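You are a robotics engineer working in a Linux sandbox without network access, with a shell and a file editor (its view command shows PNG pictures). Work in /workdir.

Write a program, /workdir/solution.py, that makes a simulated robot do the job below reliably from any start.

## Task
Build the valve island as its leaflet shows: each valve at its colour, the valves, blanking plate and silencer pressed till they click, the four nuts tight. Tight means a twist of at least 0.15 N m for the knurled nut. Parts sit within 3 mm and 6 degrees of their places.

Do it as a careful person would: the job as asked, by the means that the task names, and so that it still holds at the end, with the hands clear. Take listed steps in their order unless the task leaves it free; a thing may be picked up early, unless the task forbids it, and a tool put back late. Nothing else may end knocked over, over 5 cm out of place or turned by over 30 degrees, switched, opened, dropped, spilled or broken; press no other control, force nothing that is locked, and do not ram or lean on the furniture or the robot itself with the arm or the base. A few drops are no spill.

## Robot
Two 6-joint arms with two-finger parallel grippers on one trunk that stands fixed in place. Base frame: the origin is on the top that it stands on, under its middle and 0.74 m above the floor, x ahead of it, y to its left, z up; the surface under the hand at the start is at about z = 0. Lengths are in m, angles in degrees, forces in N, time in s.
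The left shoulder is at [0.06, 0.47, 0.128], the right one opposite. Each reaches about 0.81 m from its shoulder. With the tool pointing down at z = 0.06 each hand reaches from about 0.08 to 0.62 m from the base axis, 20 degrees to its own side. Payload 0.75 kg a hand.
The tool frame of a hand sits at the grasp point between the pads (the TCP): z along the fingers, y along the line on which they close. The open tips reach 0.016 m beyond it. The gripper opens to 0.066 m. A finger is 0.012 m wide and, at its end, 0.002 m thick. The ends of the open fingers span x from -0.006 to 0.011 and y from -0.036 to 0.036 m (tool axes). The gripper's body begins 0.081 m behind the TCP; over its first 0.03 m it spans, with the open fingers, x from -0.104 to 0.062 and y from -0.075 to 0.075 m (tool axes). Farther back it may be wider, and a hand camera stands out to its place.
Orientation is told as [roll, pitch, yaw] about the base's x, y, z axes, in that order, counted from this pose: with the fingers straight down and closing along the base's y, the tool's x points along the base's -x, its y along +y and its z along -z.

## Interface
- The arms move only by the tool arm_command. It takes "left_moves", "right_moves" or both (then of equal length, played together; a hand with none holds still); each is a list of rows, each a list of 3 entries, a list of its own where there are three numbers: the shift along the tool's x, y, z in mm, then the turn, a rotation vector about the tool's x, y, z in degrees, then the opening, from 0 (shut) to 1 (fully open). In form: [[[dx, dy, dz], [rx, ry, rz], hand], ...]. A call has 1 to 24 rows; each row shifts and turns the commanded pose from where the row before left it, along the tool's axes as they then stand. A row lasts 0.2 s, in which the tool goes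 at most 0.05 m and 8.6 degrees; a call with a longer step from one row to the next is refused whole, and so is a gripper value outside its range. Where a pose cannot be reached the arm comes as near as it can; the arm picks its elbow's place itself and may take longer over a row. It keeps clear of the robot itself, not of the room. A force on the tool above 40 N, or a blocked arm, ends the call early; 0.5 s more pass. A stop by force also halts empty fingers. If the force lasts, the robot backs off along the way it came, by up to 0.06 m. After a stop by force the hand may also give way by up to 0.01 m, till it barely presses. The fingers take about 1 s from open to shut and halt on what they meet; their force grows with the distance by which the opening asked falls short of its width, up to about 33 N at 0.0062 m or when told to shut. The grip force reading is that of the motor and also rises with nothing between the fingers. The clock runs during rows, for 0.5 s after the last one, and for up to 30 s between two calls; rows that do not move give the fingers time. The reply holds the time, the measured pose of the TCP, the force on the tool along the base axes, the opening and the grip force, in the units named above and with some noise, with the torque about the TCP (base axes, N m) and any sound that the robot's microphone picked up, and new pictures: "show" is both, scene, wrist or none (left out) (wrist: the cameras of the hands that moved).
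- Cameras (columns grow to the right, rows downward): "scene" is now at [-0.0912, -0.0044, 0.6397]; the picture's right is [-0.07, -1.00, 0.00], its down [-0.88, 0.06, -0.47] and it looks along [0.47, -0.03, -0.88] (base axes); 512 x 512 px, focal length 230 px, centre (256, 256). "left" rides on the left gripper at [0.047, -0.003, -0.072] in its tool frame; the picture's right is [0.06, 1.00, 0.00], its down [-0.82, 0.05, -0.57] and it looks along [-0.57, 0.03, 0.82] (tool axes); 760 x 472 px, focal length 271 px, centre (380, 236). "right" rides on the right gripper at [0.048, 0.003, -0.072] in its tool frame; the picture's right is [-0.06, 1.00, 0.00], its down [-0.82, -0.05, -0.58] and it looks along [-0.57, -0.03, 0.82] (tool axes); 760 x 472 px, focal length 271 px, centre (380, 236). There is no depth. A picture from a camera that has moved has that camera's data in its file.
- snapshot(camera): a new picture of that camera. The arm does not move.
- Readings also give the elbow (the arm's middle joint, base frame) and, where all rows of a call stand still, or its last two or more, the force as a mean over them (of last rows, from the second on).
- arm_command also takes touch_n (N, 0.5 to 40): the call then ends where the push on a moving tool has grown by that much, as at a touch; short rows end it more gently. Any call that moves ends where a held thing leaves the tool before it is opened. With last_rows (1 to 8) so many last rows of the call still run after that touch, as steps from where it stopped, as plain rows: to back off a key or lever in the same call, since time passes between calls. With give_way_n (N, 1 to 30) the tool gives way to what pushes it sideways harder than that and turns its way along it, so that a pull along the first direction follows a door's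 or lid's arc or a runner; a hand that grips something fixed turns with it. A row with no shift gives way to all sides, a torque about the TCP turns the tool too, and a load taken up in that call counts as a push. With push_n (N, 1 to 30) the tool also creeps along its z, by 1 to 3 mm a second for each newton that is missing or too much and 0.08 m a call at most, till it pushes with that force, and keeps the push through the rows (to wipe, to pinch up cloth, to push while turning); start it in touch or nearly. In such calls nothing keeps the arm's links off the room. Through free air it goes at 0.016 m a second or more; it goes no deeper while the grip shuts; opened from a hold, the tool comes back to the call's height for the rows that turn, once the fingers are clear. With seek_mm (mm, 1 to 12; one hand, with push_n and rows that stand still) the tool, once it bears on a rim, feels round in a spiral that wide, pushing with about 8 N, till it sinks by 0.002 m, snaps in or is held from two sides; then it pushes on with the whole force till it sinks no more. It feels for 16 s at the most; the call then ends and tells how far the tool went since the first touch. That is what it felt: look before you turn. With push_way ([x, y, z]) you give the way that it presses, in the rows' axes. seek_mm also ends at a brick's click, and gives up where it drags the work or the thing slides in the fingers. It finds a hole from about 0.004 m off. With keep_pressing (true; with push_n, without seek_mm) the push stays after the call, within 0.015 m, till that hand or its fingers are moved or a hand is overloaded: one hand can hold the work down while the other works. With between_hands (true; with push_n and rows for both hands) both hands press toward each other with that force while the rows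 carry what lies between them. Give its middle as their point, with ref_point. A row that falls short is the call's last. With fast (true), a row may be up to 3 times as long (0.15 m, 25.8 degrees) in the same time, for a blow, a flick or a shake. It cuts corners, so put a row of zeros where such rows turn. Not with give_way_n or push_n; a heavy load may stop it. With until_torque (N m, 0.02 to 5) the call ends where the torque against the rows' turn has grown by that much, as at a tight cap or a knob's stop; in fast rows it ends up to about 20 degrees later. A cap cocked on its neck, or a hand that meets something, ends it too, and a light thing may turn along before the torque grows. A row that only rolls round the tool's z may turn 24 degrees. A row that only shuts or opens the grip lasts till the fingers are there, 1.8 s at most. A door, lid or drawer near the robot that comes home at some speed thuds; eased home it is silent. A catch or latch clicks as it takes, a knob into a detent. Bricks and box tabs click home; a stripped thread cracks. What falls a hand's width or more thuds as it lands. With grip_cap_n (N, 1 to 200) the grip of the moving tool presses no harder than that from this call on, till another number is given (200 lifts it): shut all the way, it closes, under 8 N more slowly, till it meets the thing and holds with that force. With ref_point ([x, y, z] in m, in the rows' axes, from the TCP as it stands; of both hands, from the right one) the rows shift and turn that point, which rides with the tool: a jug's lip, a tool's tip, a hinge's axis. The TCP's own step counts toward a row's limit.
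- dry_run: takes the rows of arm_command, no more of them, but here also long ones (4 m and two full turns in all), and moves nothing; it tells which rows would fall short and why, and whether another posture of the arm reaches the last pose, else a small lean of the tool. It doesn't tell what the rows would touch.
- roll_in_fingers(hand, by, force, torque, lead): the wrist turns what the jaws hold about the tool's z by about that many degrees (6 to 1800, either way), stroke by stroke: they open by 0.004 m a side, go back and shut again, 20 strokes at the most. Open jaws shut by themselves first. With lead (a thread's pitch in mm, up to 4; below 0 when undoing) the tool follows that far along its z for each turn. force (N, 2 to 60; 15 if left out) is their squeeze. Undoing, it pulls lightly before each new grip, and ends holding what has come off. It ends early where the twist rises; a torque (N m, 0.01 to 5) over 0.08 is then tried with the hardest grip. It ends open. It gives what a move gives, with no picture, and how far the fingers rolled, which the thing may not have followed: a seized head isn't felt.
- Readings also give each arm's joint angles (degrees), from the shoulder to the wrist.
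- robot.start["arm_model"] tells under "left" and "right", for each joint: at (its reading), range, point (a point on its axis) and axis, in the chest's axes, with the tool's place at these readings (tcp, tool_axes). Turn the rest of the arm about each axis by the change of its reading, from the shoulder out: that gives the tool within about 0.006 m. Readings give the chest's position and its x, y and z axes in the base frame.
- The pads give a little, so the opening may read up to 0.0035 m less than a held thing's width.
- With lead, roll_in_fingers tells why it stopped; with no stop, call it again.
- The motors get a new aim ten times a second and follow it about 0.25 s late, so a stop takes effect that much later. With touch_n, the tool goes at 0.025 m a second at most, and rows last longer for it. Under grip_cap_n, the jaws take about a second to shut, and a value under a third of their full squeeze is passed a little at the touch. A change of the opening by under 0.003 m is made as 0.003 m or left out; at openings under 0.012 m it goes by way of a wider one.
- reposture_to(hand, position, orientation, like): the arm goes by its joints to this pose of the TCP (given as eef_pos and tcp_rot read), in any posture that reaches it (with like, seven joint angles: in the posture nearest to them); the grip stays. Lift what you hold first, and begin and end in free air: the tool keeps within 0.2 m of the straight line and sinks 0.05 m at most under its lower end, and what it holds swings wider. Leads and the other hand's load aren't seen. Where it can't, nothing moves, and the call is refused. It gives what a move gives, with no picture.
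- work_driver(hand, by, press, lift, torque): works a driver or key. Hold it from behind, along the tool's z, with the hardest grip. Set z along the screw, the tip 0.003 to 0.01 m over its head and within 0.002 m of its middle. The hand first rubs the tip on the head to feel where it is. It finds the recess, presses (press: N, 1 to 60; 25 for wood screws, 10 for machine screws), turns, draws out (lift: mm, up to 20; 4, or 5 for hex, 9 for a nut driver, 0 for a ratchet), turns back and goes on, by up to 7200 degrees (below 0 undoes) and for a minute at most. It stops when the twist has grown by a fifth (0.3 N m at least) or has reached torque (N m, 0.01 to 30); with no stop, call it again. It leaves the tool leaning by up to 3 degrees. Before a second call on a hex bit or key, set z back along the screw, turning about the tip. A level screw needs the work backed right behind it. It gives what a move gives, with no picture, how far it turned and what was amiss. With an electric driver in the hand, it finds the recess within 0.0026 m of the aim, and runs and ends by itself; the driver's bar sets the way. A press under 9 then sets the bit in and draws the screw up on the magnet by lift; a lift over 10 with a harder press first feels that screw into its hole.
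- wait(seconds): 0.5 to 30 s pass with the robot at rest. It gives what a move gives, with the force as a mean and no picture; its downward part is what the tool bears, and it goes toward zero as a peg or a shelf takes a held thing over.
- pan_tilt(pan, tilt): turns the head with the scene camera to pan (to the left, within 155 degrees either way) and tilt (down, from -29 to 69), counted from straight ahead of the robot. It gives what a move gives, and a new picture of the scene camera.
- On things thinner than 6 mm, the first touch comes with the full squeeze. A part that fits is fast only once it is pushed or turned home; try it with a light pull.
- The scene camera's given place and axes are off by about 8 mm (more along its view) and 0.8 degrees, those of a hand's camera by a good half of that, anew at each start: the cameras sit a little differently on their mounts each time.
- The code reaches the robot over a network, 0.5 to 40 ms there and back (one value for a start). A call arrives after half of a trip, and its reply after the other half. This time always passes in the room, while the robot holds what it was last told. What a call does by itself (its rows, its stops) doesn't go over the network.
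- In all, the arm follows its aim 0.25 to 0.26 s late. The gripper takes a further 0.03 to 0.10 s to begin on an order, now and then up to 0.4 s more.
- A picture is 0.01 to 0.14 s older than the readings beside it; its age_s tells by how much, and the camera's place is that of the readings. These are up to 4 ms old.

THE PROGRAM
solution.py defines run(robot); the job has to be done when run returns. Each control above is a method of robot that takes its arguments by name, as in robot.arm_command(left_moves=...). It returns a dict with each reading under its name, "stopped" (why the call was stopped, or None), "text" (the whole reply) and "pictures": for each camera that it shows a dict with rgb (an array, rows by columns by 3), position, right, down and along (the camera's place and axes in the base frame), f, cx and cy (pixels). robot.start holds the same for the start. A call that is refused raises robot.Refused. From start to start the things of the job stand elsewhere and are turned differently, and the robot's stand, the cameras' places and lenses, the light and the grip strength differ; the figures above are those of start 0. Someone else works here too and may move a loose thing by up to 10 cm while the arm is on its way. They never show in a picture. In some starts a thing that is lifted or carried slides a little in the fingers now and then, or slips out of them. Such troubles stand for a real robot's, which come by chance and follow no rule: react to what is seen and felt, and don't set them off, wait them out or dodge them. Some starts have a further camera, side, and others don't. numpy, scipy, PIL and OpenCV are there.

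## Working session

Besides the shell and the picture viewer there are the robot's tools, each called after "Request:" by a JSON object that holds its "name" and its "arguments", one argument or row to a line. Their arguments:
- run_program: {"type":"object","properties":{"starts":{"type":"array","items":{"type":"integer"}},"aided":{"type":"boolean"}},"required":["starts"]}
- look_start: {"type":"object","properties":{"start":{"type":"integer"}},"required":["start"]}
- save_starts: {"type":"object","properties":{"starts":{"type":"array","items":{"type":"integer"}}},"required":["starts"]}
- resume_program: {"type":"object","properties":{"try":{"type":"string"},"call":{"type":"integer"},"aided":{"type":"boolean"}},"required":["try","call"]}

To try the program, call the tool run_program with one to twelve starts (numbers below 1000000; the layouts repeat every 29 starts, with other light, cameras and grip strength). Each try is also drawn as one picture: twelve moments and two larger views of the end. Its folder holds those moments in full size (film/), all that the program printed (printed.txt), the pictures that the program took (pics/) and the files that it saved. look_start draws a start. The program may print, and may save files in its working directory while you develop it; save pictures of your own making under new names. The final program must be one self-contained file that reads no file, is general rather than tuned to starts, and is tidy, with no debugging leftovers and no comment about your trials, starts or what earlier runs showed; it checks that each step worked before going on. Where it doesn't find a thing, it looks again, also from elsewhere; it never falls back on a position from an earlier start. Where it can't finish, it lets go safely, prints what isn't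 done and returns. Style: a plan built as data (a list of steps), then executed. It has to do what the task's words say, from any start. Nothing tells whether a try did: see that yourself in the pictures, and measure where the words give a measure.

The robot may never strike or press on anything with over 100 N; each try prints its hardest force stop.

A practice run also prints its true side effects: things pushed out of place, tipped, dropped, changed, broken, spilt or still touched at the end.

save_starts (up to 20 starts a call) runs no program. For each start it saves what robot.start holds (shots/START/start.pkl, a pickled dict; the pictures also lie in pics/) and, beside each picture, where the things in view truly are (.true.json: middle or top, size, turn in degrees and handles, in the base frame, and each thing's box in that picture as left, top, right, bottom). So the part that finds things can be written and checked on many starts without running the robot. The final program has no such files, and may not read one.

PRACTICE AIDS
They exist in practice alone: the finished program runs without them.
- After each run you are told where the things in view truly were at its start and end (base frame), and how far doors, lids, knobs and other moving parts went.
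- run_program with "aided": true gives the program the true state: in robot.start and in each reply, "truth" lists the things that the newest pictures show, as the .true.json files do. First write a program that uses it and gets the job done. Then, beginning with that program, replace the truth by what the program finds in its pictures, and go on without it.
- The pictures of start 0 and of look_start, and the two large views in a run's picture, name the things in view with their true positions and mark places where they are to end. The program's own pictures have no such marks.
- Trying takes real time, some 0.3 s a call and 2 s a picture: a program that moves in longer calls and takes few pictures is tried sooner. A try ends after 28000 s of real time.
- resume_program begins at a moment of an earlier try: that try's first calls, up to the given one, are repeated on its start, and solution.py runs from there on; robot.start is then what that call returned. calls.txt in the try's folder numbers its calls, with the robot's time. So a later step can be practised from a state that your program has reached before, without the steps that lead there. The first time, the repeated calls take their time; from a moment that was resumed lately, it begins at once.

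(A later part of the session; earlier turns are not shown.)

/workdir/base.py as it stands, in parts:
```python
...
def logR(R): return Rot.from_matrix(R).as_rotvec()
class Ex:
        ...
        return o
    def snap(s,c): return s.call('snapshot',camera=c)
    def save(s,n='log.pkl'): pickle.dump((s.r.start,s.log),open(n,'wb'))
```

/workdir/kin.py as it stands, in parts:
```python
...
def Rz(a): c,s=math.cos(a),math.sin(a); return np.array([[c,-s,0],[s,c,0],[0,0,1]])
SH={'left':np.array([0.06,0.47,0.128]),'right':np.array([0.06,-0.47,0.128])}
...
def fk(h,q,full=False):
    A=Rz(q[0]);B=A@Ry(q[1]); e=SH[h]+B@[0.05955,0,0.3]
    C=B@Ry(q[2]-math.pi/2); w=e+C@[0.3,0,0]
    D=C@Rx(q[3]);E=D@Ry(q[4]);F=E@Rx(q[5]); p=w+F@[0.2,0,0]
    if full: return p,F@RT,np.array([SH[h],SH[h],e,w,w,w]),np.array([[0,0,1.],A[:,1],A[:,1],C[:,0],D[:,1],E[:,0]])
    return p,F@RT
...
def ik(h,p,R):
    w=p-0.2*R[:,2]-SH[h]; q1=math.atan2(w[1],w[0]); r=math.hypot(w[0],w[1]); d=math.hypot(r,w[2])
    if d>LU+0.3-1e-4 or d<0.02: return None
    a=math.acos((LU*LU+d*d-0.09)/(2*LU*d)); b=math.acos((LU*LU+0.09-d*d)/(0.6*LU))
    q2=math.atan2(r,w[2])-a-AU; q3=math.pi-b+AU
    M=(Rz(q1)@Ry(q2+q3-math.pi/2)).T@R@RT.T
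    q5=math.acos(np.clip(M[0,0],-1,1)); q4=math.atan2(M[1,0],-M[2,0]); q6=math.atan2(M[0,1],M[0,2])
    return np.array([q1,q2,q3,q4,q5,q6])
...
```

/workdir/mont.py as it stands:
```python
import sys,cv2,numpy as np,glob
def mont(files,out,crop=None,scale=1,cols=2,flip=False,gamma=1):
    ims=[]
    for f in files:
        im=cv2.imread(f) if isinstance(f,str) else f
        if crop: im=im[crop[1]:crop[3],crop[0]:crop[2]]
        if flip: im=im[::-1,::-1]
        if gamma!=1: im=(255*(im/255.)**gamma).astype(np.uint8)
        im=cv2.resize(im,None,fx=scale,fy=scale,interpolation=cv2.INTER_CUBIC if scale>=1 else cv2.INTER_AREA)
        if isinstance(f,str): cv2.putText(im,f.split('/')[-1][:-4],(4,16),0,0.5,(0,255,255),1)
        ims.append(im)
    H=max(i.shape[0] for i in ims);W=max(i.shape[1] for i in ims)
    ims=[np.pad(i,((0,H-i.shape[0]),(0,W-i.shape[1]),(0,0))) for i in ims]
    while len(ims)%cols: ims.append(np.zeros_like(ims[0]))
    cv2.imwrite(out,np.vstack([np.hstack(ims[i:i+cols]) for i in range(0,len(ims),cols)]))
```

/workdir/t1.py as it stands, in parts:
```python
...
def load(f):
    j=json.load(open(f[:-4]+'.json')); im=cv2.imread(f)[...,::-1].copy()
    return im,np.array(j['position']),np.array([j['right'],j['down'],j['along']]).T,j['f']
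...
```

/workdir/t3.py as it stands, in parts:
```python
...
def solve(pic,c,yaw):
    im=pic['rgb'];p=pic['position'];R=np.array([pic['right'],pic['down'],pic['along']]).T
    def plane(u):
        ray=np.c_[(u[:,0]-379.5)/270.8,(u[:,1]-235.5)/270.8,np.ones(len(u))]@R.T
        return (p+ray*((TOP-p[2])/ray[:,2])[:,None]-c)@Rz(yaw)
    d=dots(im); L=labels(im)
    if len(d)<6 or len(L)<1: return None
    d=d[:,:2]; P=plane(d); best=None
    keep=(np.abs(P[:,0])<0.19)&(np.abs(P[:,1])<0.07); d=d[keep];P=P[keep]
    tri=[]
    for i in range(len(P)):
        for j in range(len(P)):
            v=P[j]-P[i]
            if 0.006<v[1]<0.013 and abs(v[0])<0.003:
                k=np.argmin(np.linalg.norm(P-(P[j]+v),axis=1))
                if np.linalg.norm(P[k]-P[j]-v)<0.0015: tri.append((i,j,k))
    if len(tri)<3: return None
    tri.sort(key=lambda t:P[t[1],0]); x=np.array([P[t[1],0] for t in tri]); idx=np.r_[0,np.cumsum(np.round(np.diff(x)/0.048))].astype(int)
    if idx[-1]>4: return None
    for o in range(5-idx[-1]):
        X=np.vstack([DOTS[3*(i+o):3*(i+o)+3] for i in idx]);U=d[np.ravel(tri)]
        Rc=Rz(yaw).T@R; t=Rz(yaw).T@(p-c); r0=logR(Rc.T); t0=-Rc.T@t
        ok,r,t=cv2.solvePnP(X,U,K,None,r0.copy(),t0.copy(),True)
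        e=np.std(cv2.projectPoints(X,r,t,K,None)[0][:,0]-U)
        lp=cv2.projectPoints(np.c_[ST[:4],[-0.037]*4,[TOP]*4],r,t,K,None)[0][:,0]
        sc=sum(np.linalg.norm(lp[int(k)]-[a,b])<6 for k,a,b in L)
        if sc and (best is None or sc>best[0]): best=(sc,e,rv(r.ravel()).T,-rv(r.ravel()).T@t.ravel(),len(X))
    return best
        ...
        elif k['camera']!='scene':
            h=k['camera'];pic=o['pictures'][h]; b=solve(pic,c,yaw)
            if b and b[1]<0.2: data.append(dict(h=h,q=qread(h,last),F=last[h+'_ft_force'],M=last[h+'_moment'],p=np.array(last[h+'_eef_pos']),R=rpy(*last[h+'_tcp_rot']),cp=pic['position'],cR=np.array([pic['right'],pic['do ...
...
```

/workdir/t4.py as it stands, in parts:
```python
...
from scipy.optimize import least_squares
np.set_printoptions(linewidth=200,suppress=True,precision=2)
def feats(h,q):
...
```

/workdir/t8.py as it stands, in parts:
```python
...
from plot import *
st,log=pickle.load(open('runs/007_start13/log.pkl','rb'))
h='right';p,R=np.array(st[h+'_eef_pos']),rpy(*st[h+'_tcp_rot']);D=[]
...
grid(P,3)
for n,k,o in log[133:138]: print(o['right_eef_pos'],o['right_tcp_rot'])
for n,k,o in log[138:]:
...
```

View /workdir/v/a.png

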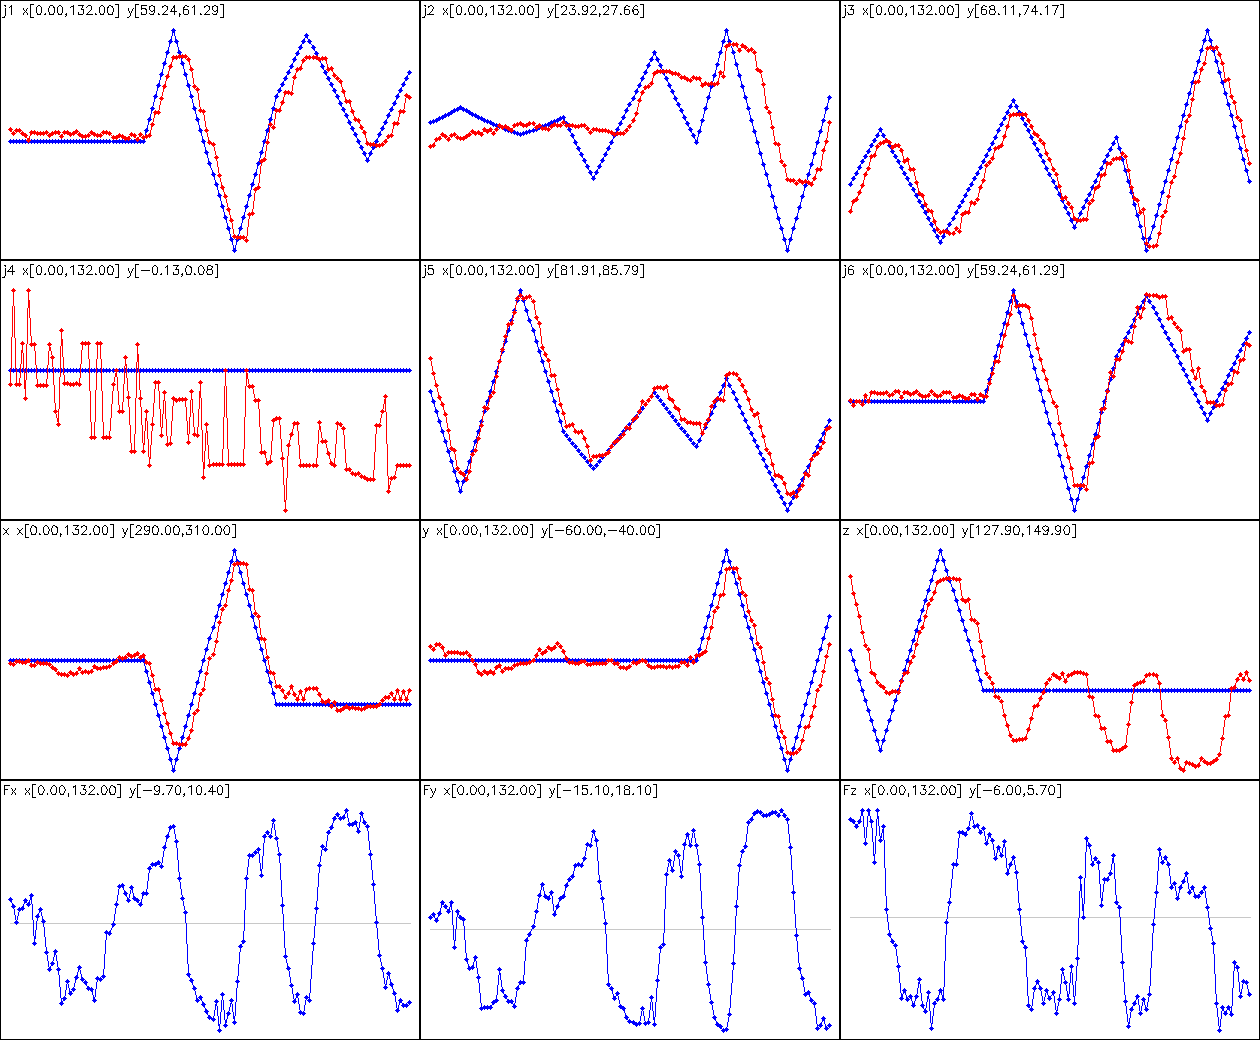

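View /workdir/v/b.png

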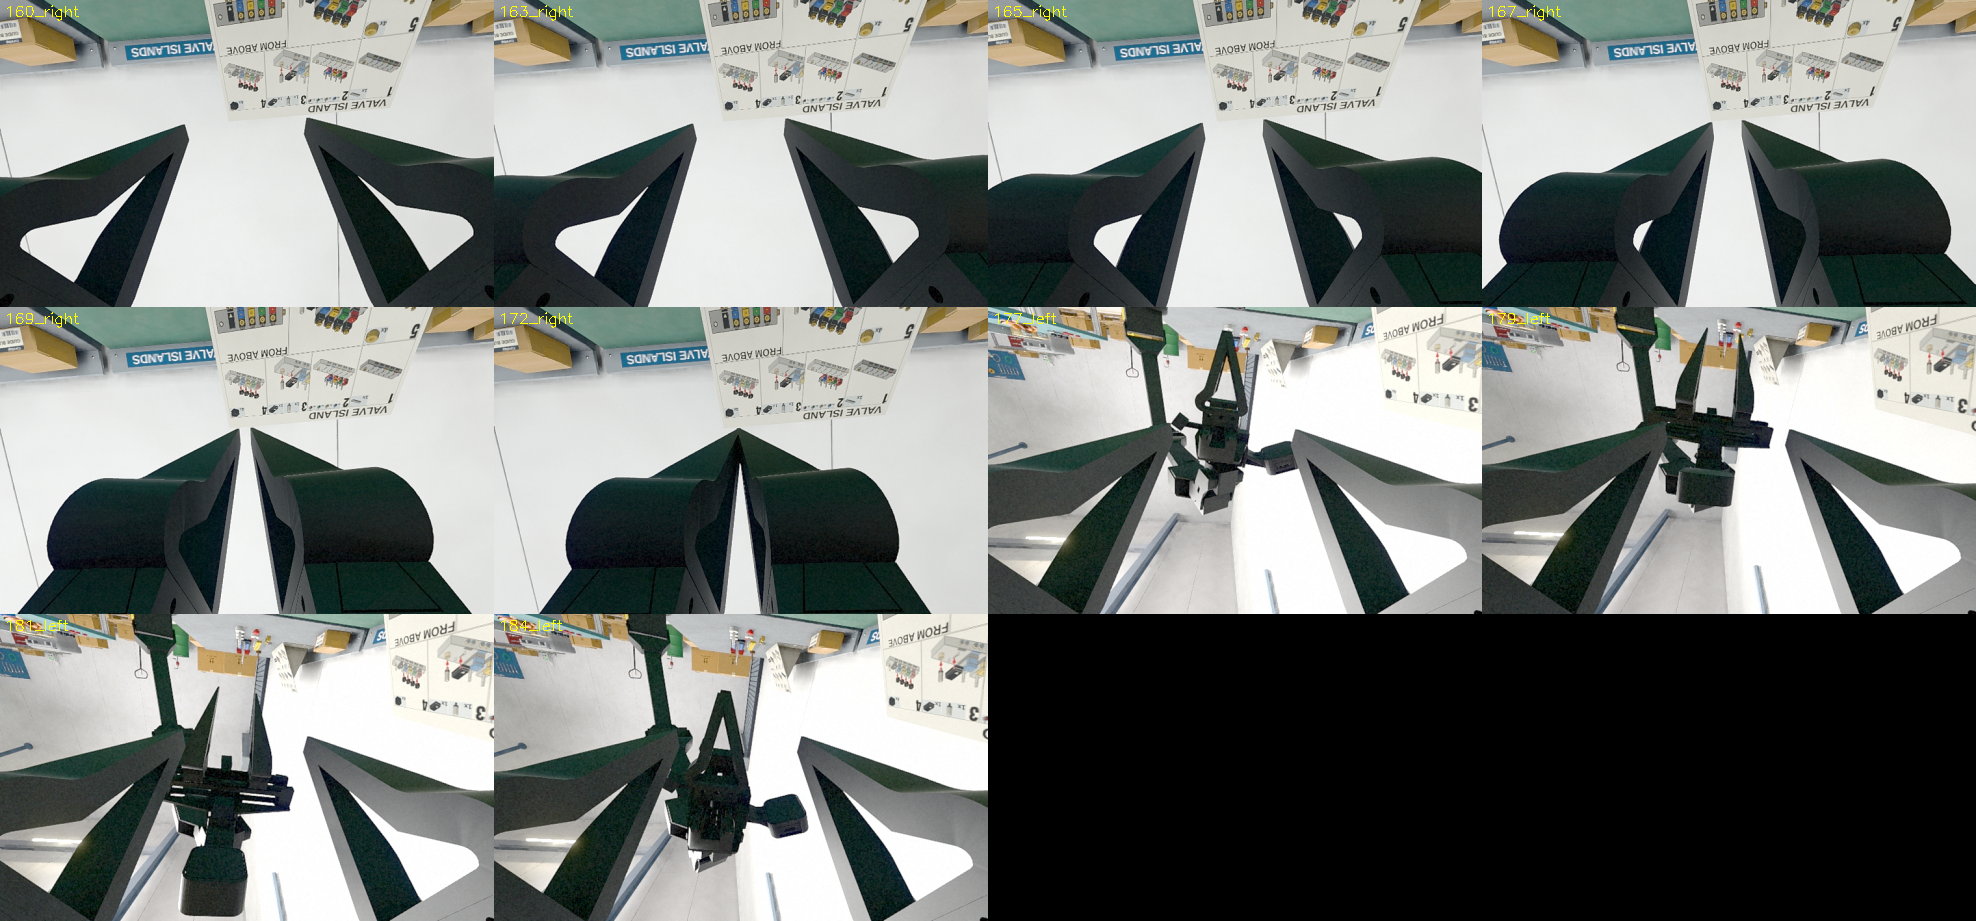

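```bash
cd /workdir; cat > t9.py <<'EOF'
from t4 import *
from mont import *
st,log=pickle.load(open('runs/007_start13/log.pkl','rb'))
pics=[(log[i-1][2],o['pictures']['right']) for i,(n,k,o) in enumerate(log) if n=='snapshot' and k['camera']=='right']
ims=[]
for o,p in (pics[0],pics[2],pics[4]):
    im=(255*(p['rgb'][...,::-1]/255.)**0.5).astype(np.uint8)[160:472,0:400]
    im=cv2.resize(im,None,fx=2,fy=2,interpolation=cv2.INTER_CUBIC)
    for x in range(0,400,20): cv2.line(im,(2*x,0),(2*x,6),(0,0,255)); cv2.putText(im,str(x),(2*x-8,18),0,0.35,(0,0,255))
    for y in range(160,472,20): cv2.line(im,(0,2*(y-160)),(6,2*(y-160)),(0,0,255)); cv2.putText(im,str(y),(8,2*(y-160)+4),0,0.35,(0,0,255))
    ims.append(im)
    R=rpy(*o['right_tcp_rot']); print(R.T@(p['position']-o['right_eef_pos'])*1000, (R.T@np.array([p['right'],p['down'],p['along']]).T).T.round(4).tolist())
im=(255*(pics[0][1]['rgb'][...,::-1]/255.)**0.5).astype(np.uint8)
ims.append(np.hstack([cv2.resize(im[175:253,250:300],None,fx=8,fy=8,interpolation=cv2.INTER_CUBIC),cv2.resize(im[175:253,460:510],None,fx=8,fy=8,interpolation=cv2.INTER_CUBIC)]))
mont(ims,'v/a.png',cols=2)
EOF
sed -i 's/precision=2/precision=2/' t4.py; python3 t9.py
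```

```text
[ 46.44   4.73 -71.89] [[-0.0621, 0.9981, 0.0028], [-0.8153, -0.049, -0.577], [-0.5758, -0.0382, 0.8167]]
[ 46.39   4.41 -71.6 ] [[-0.062, 0.9982, 0.002], [-0.8152, -0.0494, -0.5771], [-0.5759, -0.0373, 0.8167]]
[ 46.56   4.43 -71.5 ] [[-0.0619, 0.9981, 0.0016], [-0.8149, -0.0497, -0.5775], [-0.5763, -0.0371, 0.8163]]
```

View /workdir/v/a.png

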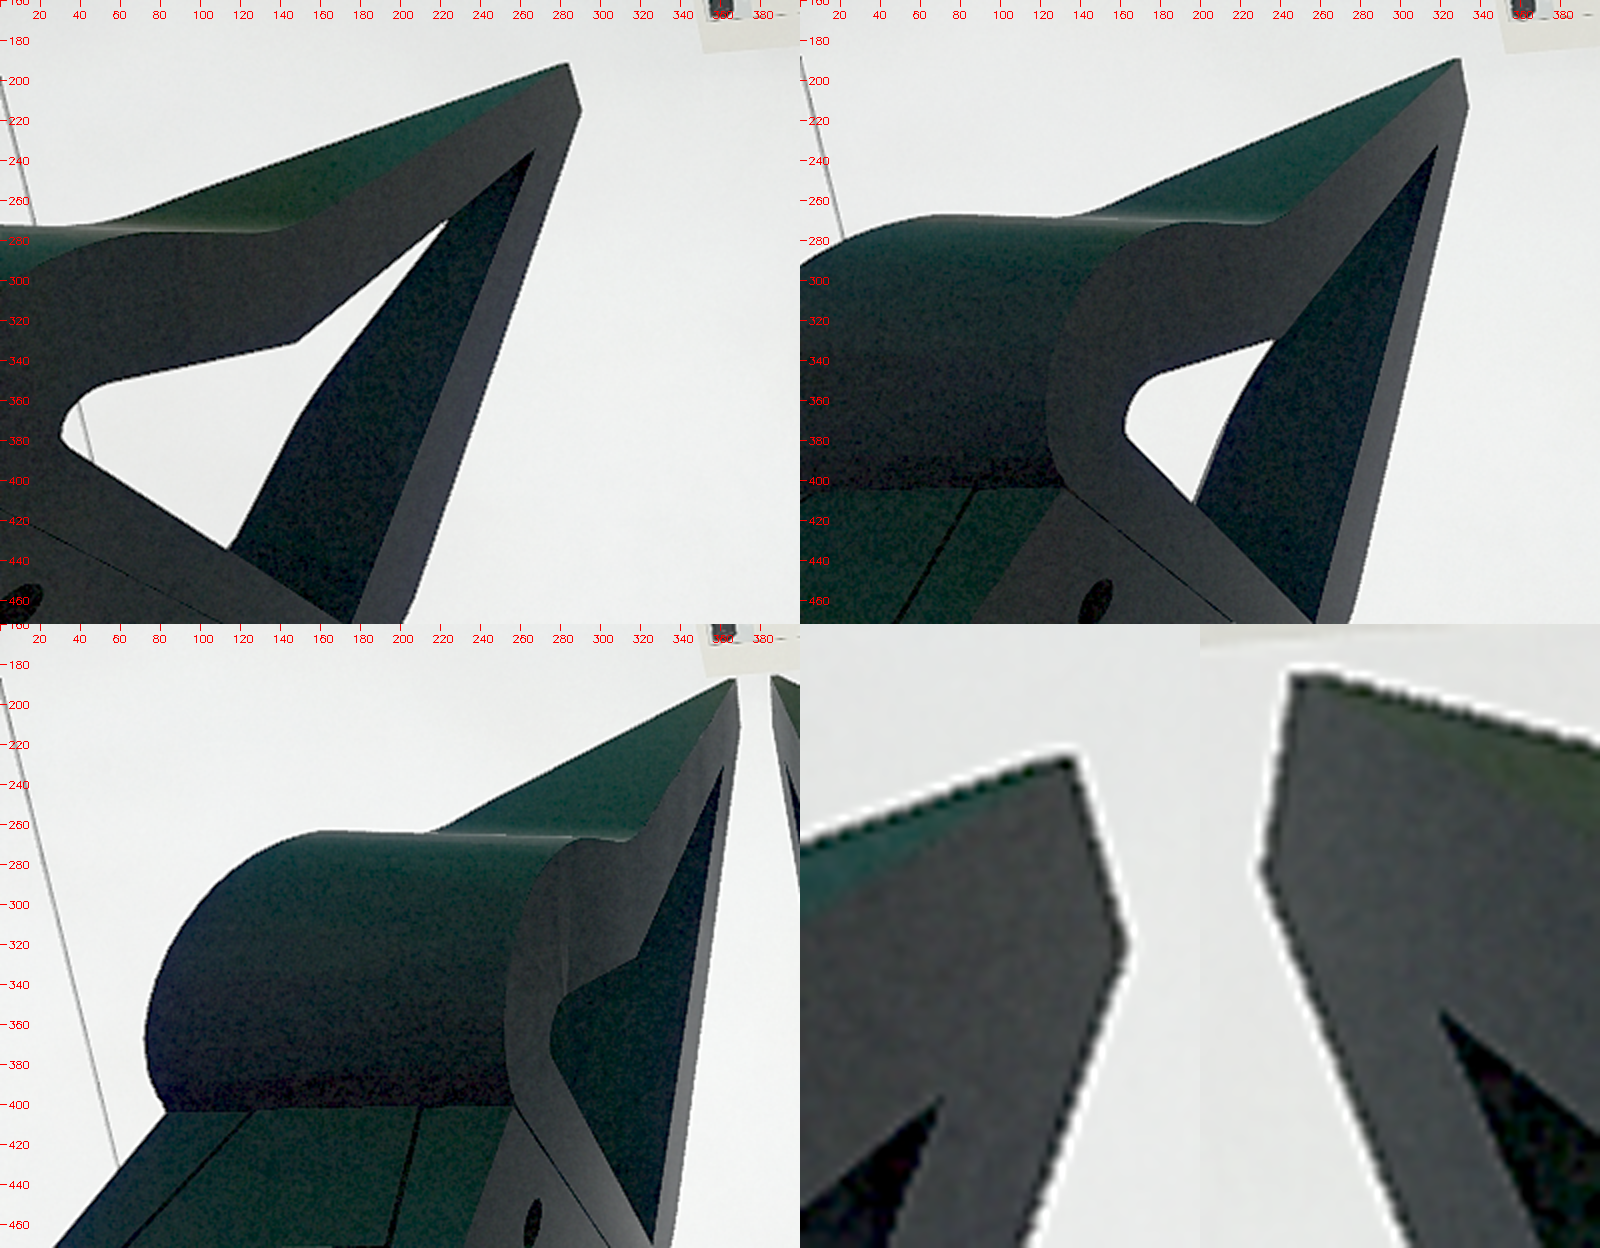

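```bash
cd /workdir; cat > t10.py <<'EOF'
from t4 import *
Rm=np.array([[-0.0621, 0.9981, 0.0021], [-0.8152, -0.0494, -0.5772], [-0.576, -0.0375, 0.8166]]).T@rv(np.radians([0.27,-0.44,0.16])); pm=np.array([46.46,4.5,-71.7])+[0.76,1.75,-0.5]
G=[65.9,32.9,5.9]
def ray(u): return Rm@[(u[0]-379.5)/270.8,(u[1]-235.5)/270.8,1]
def tri(us):
    A=[];b=[]
    for g,u in zip(G,us):
        if u is None: continue
        d=ray(u);d/=np.linalg.norm(d);M=np.eye(3)-np.outer(d,d);A.append(M);b.append(M@(pm+[0,g/2,0]))
    A=np.vstack(A);b=np.concatenate(b);x=np.linalg.lstsq(A,b,rcond=None)[0]; return x,np.abs(A@x-b).max()
for n,us in dict(A=[(283.5,191.3),(329.8,189),(367.5,186.5)],B=[(290.5,215),(334,213),(369.5,211)],C=[(267,234),(318.5,232),(361.5,229)],D=[(148.5,331),None,(318,326.5)],E=[(30,380),(162,377),(275,375)],F=[(140,275),(235,271),(318,268)],G=[None,(131,403),(256,401)],H=[(15,462),(148,459),(266,459)],I=[None,(135,268),(215,263)],J=[None,(70,267),(165,263)]).items(): print(n,*tri(us))
import pickle
for s in range(0,29,3):
    d=pickle.load(open(f'shots/{s}/start.pkl','rb'))
    for h in SH:
        p=d['pictures'][h];R=rpy(*d[h+'_tcp_rot']); print(s,h,R.T@(p['position']-d[h+'_eef_pos'])*1000,np.degrees(logR(Rm.T@R.T@np.array([p['right'],p['down'],p['along']]).T)),end=' ')
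    print()
EOF
python3 t10.py; python3 -c "
from mont import *
F=sorted(glob.glob('runs/007_start13/pics/*left.png'))[1:]
mont(F[:4],'v/a.png',crop=(270,20,500,240),scale=2,cols=4,gamma=0.55)"
```

```text
A [ 7.28  1.68 15.43] 0.09380802041578917
B [-2.79  1.45 15.88] 0.10983099417752351
C [ 1.1  -0.07 -2.17] 0.12246206719574065
D [  9.22  -4.05 -43.41] 0.1271543320865831
E [ 17.33  -4.96 -55.93] 0.11523150649735925
F [ 18.77  -2.99 -39.43] 0.12406119336661803
G [ 18.27  -5.62 -59.17] 0.049422859027991706
H [ 10.49  -6.17 -61.76] 0.1374962959673951
I [ 20.35 -19.5  -39.15] 0.06698619166249031
J [ 25.41 -21.39 -44.66] 0.038820278458347346
0 left [ 47.19  -2.82 -71.41] [-0.15  4.45 -5.69] 0 right [ 45.72   2.52 -72.55] [-0.22  0.5  -0.06] 
3 left [ 47.45  -3.2  -71.26] [-0.14  4.67 -5.83] 3 right [ 46.84   4.38 -72.47] [-0.16  0.67 -0.18] 
6 left [ 47.44  -2.81 -71.12] [-0.06  4.55 -5.91] 6 right [ 47.34   1.77 -72.17] [-0.06  0.54 -0.27] 
9 left [ 47.44  -2.64 -71.14] [-0.06  4.63 -5.82] 9 right [ 48.78   2.31 -72.24] [-0.12  0.72 -0.26] 
12 left [ 47.62  -2.68 -71.17] [-0.18  4.56 -5.83] 12 right [ 45.52   2.84 -72.65] [-0.21  0.62 -0.3 ] 
15 left [ 47.75  -2.73 -71.32] [-0.14  4.54 -5.83] 15 right [ 47.32   4.55 -72.44] [-0.02  0.59 -0.13] 
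18 left [ 47.37  -2.93 -71.04] [-0.23  4.71 -5.78] 18 right [ 45.81   2.01 -72.47] [-0.13  0.73 -0.18] 
21 left [ 47.43  -2.72 -70.94] [-0.2   4.52 -5.87] 21 right [ 48.43   1.13 -72.41] [-0.15  0.6  -0.15] 
24 left [ 47.4   -3.03 -71.29] [-0.13  4.62 -5.79] 24 right [ 48.2    0.88 -72.78] [-0.11  0.66 -0.27] 
27 left [ 47.34  -2.82 -71.14] [-0.19  4.5  -5.78] 27 right [ 47.62   4.45 -72.76] [-0.22  0.56 -0.11] 
```

View /workdir/v/a.png

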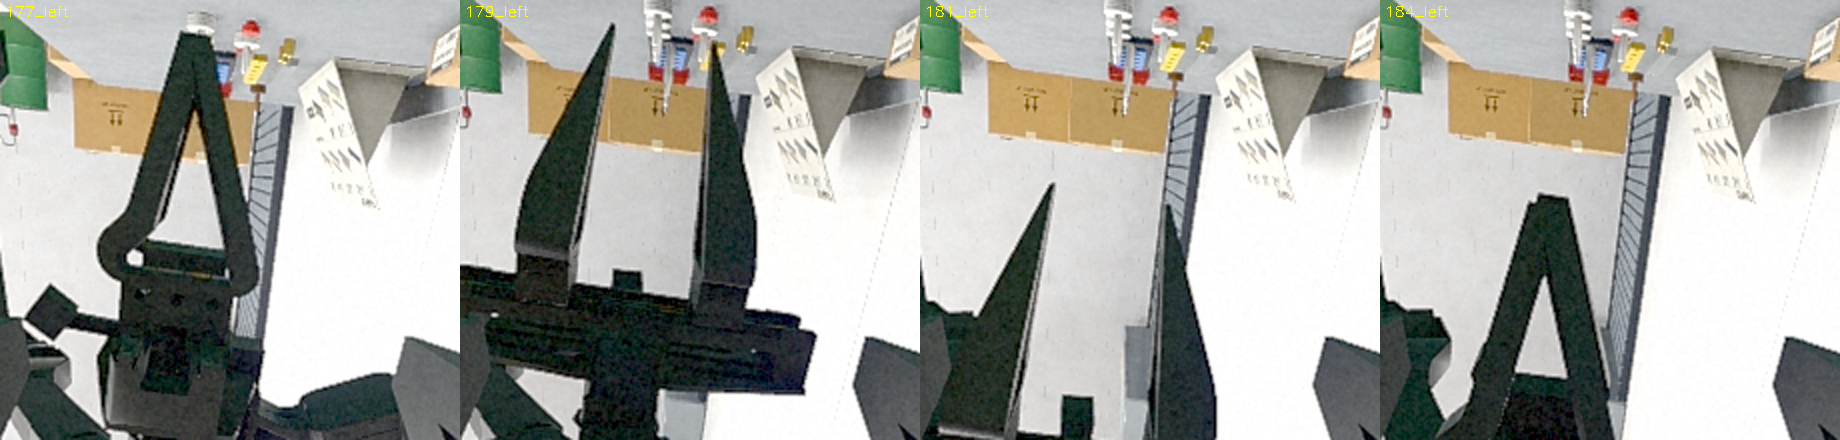

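```bash
cd /workdir; cat > t11.py <<'EOF'
from t4 import *
import json
for s in range(29):
    T=json.load(open(f'shots/{s}/pics/000_scene.true.json'))['things']; m=[t for t in T if 'manif' in t['name']][0]
    Rw=Rz(np.radians(m['yaw']));c=np.array(m['centre'])+Rw@[0.0055,0.004,0]
    P=[c+Rw@[x,y,0] for x,y in [(-.11,.013),(-.062,.013),(-.014,.013),(.034,.013),(.082,0),(.132,.008)]]
    print(s,' '.join('%3d/%3d'%tuple(1000*np.linalg.norm((p-SH[h])[:2]) for h in SH) for p in P),'| pole',int(1000*min(np.hypot(p[0]+0.02,p[1]) for p in P)))
st,log=pickle.load(open('runs/007_start13/log.pkl','rb'))
h='right';p,R=np.array(st[h+'_eef_pos']),rpy(*st[h+'_tcp_rot']);U=[];T=[]
for n,k,o in log[1:134]:
    for s,w,g in k[h+'_moves']: p=p+R@s/1000; R=R@rv(np.radians(w))
    pm,Rm=np.array(o[h+'_eef_pos']),rpy(*o[h+'_tcp_rot']);q=ik(h,pm,Rm);U.append(ik(h,p,R)-q)
    _,_,O,A=fk(h,q,True); T.append([np.cross(O[3]-O[j],o[h+'_ft_force'])@A[j]+np.dot(o[h+'_moment'],A[j]) for j in range(6)])
U=np.array(U);T=np.array(T)
for j in range(6):
    a=np.polyfit(T[:,j],np.degrees(U[:,j]),1); print(j,a,np.std(np.degrees(U[:,j])).round(3),np.std(np.degrees(U[:,j])-np.polyval(a,T[:,j])).round(3),T[:,j].min().round(2),T[:,j].max().round(2))
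EOF
python3 t11.py
```

```text
0 569/519 554/489 543/463 535/440 519/434 529/413 | pole 128
1 802/213 755/236 708/265 661/299 612/345 566/381 | pole 168
2 662/338 626/386 593/434 561/482 543/530 510/580 | pole 293
3 636/466 625/431 617/399 613/371 600/358 612/332 | pole 188
4 728/360 681/392 635/427 588/464 547/510 497/547 | pole 309
5 537/609 543/562 554/516 569/471 575/430 605/381 | pole 255
6 481/691 512/647 546/604 582/562 612/514 657/476 | pole 393
7 543/521 587/481 632/443 677/407 719/364 770/339 | pole 329
8 555/498 603/472 651/450 699/433 747/407 797/407 | pole 319
9 741/363 696/396 651/431 606/469 567/516 519/553 | pole 339
10 482/589 525/548 568/507 612/468 652/423 702/391 | pole 339
11 703/293 656/336 610/380 563/424 522/474 472/519 | pole 239
12 544/532 587/491 631/453 676/416 716/372 766/345 | pole 342
13 546/564 587/524 630/486 673/450 711/406 760/379 | pole 376
14 509/456 554/427 599/402 644/380 694/352 739/349 | pole 194
15 492/615 463/596 438/581 416/569 387/574 383/562 | pole 158
16 466/495 513/448 560/401 608/355 653/305 704/261 | pole 182
17 421/640 463/597 506/554 549/513 589/465 638/430 | pole 325
18 463/494 443/531 427/570 417/611 424/646 417/694 | pole 172
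19 535/557 577/516 619/476 663/438 701/393 751/364 | pole 359
20 343/629 370/630 402/635 437/643 482/642 517/665 | pole 248
21 521/605 567/574 613/545 659/519 702/485 753/472 | pole 392
22 389/614 432/568 477/523 522/478 564/428 614/386 | pole 248
23 498/511 538/463 579/416 622/369 659/319 708/272 | pole 256
24 398/674 406/630 418/588 436/546 447/513 482/468 | pole 149
25 578/523 548/506 521/493 498/485 466/494 457/487 | pole 130
26 524/467 563/419 604/371 646/323 683/275 732/225 | pole 235
27 676/468 645/447 616/430 589/418 554/424 540/415 | pole 177
28 463/525 482/539 506/557 532/579 572/593 599/628 | pole 235
0 [-0.25 -0.  ] 0.152 0.137 -0.68 0.67
1 [-0.3  -0.13] 0.534 0.131 -2.53 3.9
2 [-0.33  0.12] 0.443 0.19 -1.53 1.88
3 [-0.73  0.07] 0.042 0.035 -0.04 0.13
4 [-0.65 -0.16] 0.208 0.112 -0.33 0.33
5 [-2.92 -0.06] 0.141 0.117 -0.06 0.06
```

```bash
cd /workdir; python3 -c "
from mont import *
mont([f'shots/{s}/pics/000_left.png' for s in range(29)],'v/a.png',crop=(100,0,660,260),scale=0.7,cols=5)
mont([f'shots/{s}/pics/000_scene.png' for s in range(9,29)],'v/b.png',crop=(60,120,460,380),scale=1,cols=5)"
```

```text
(no output)
```

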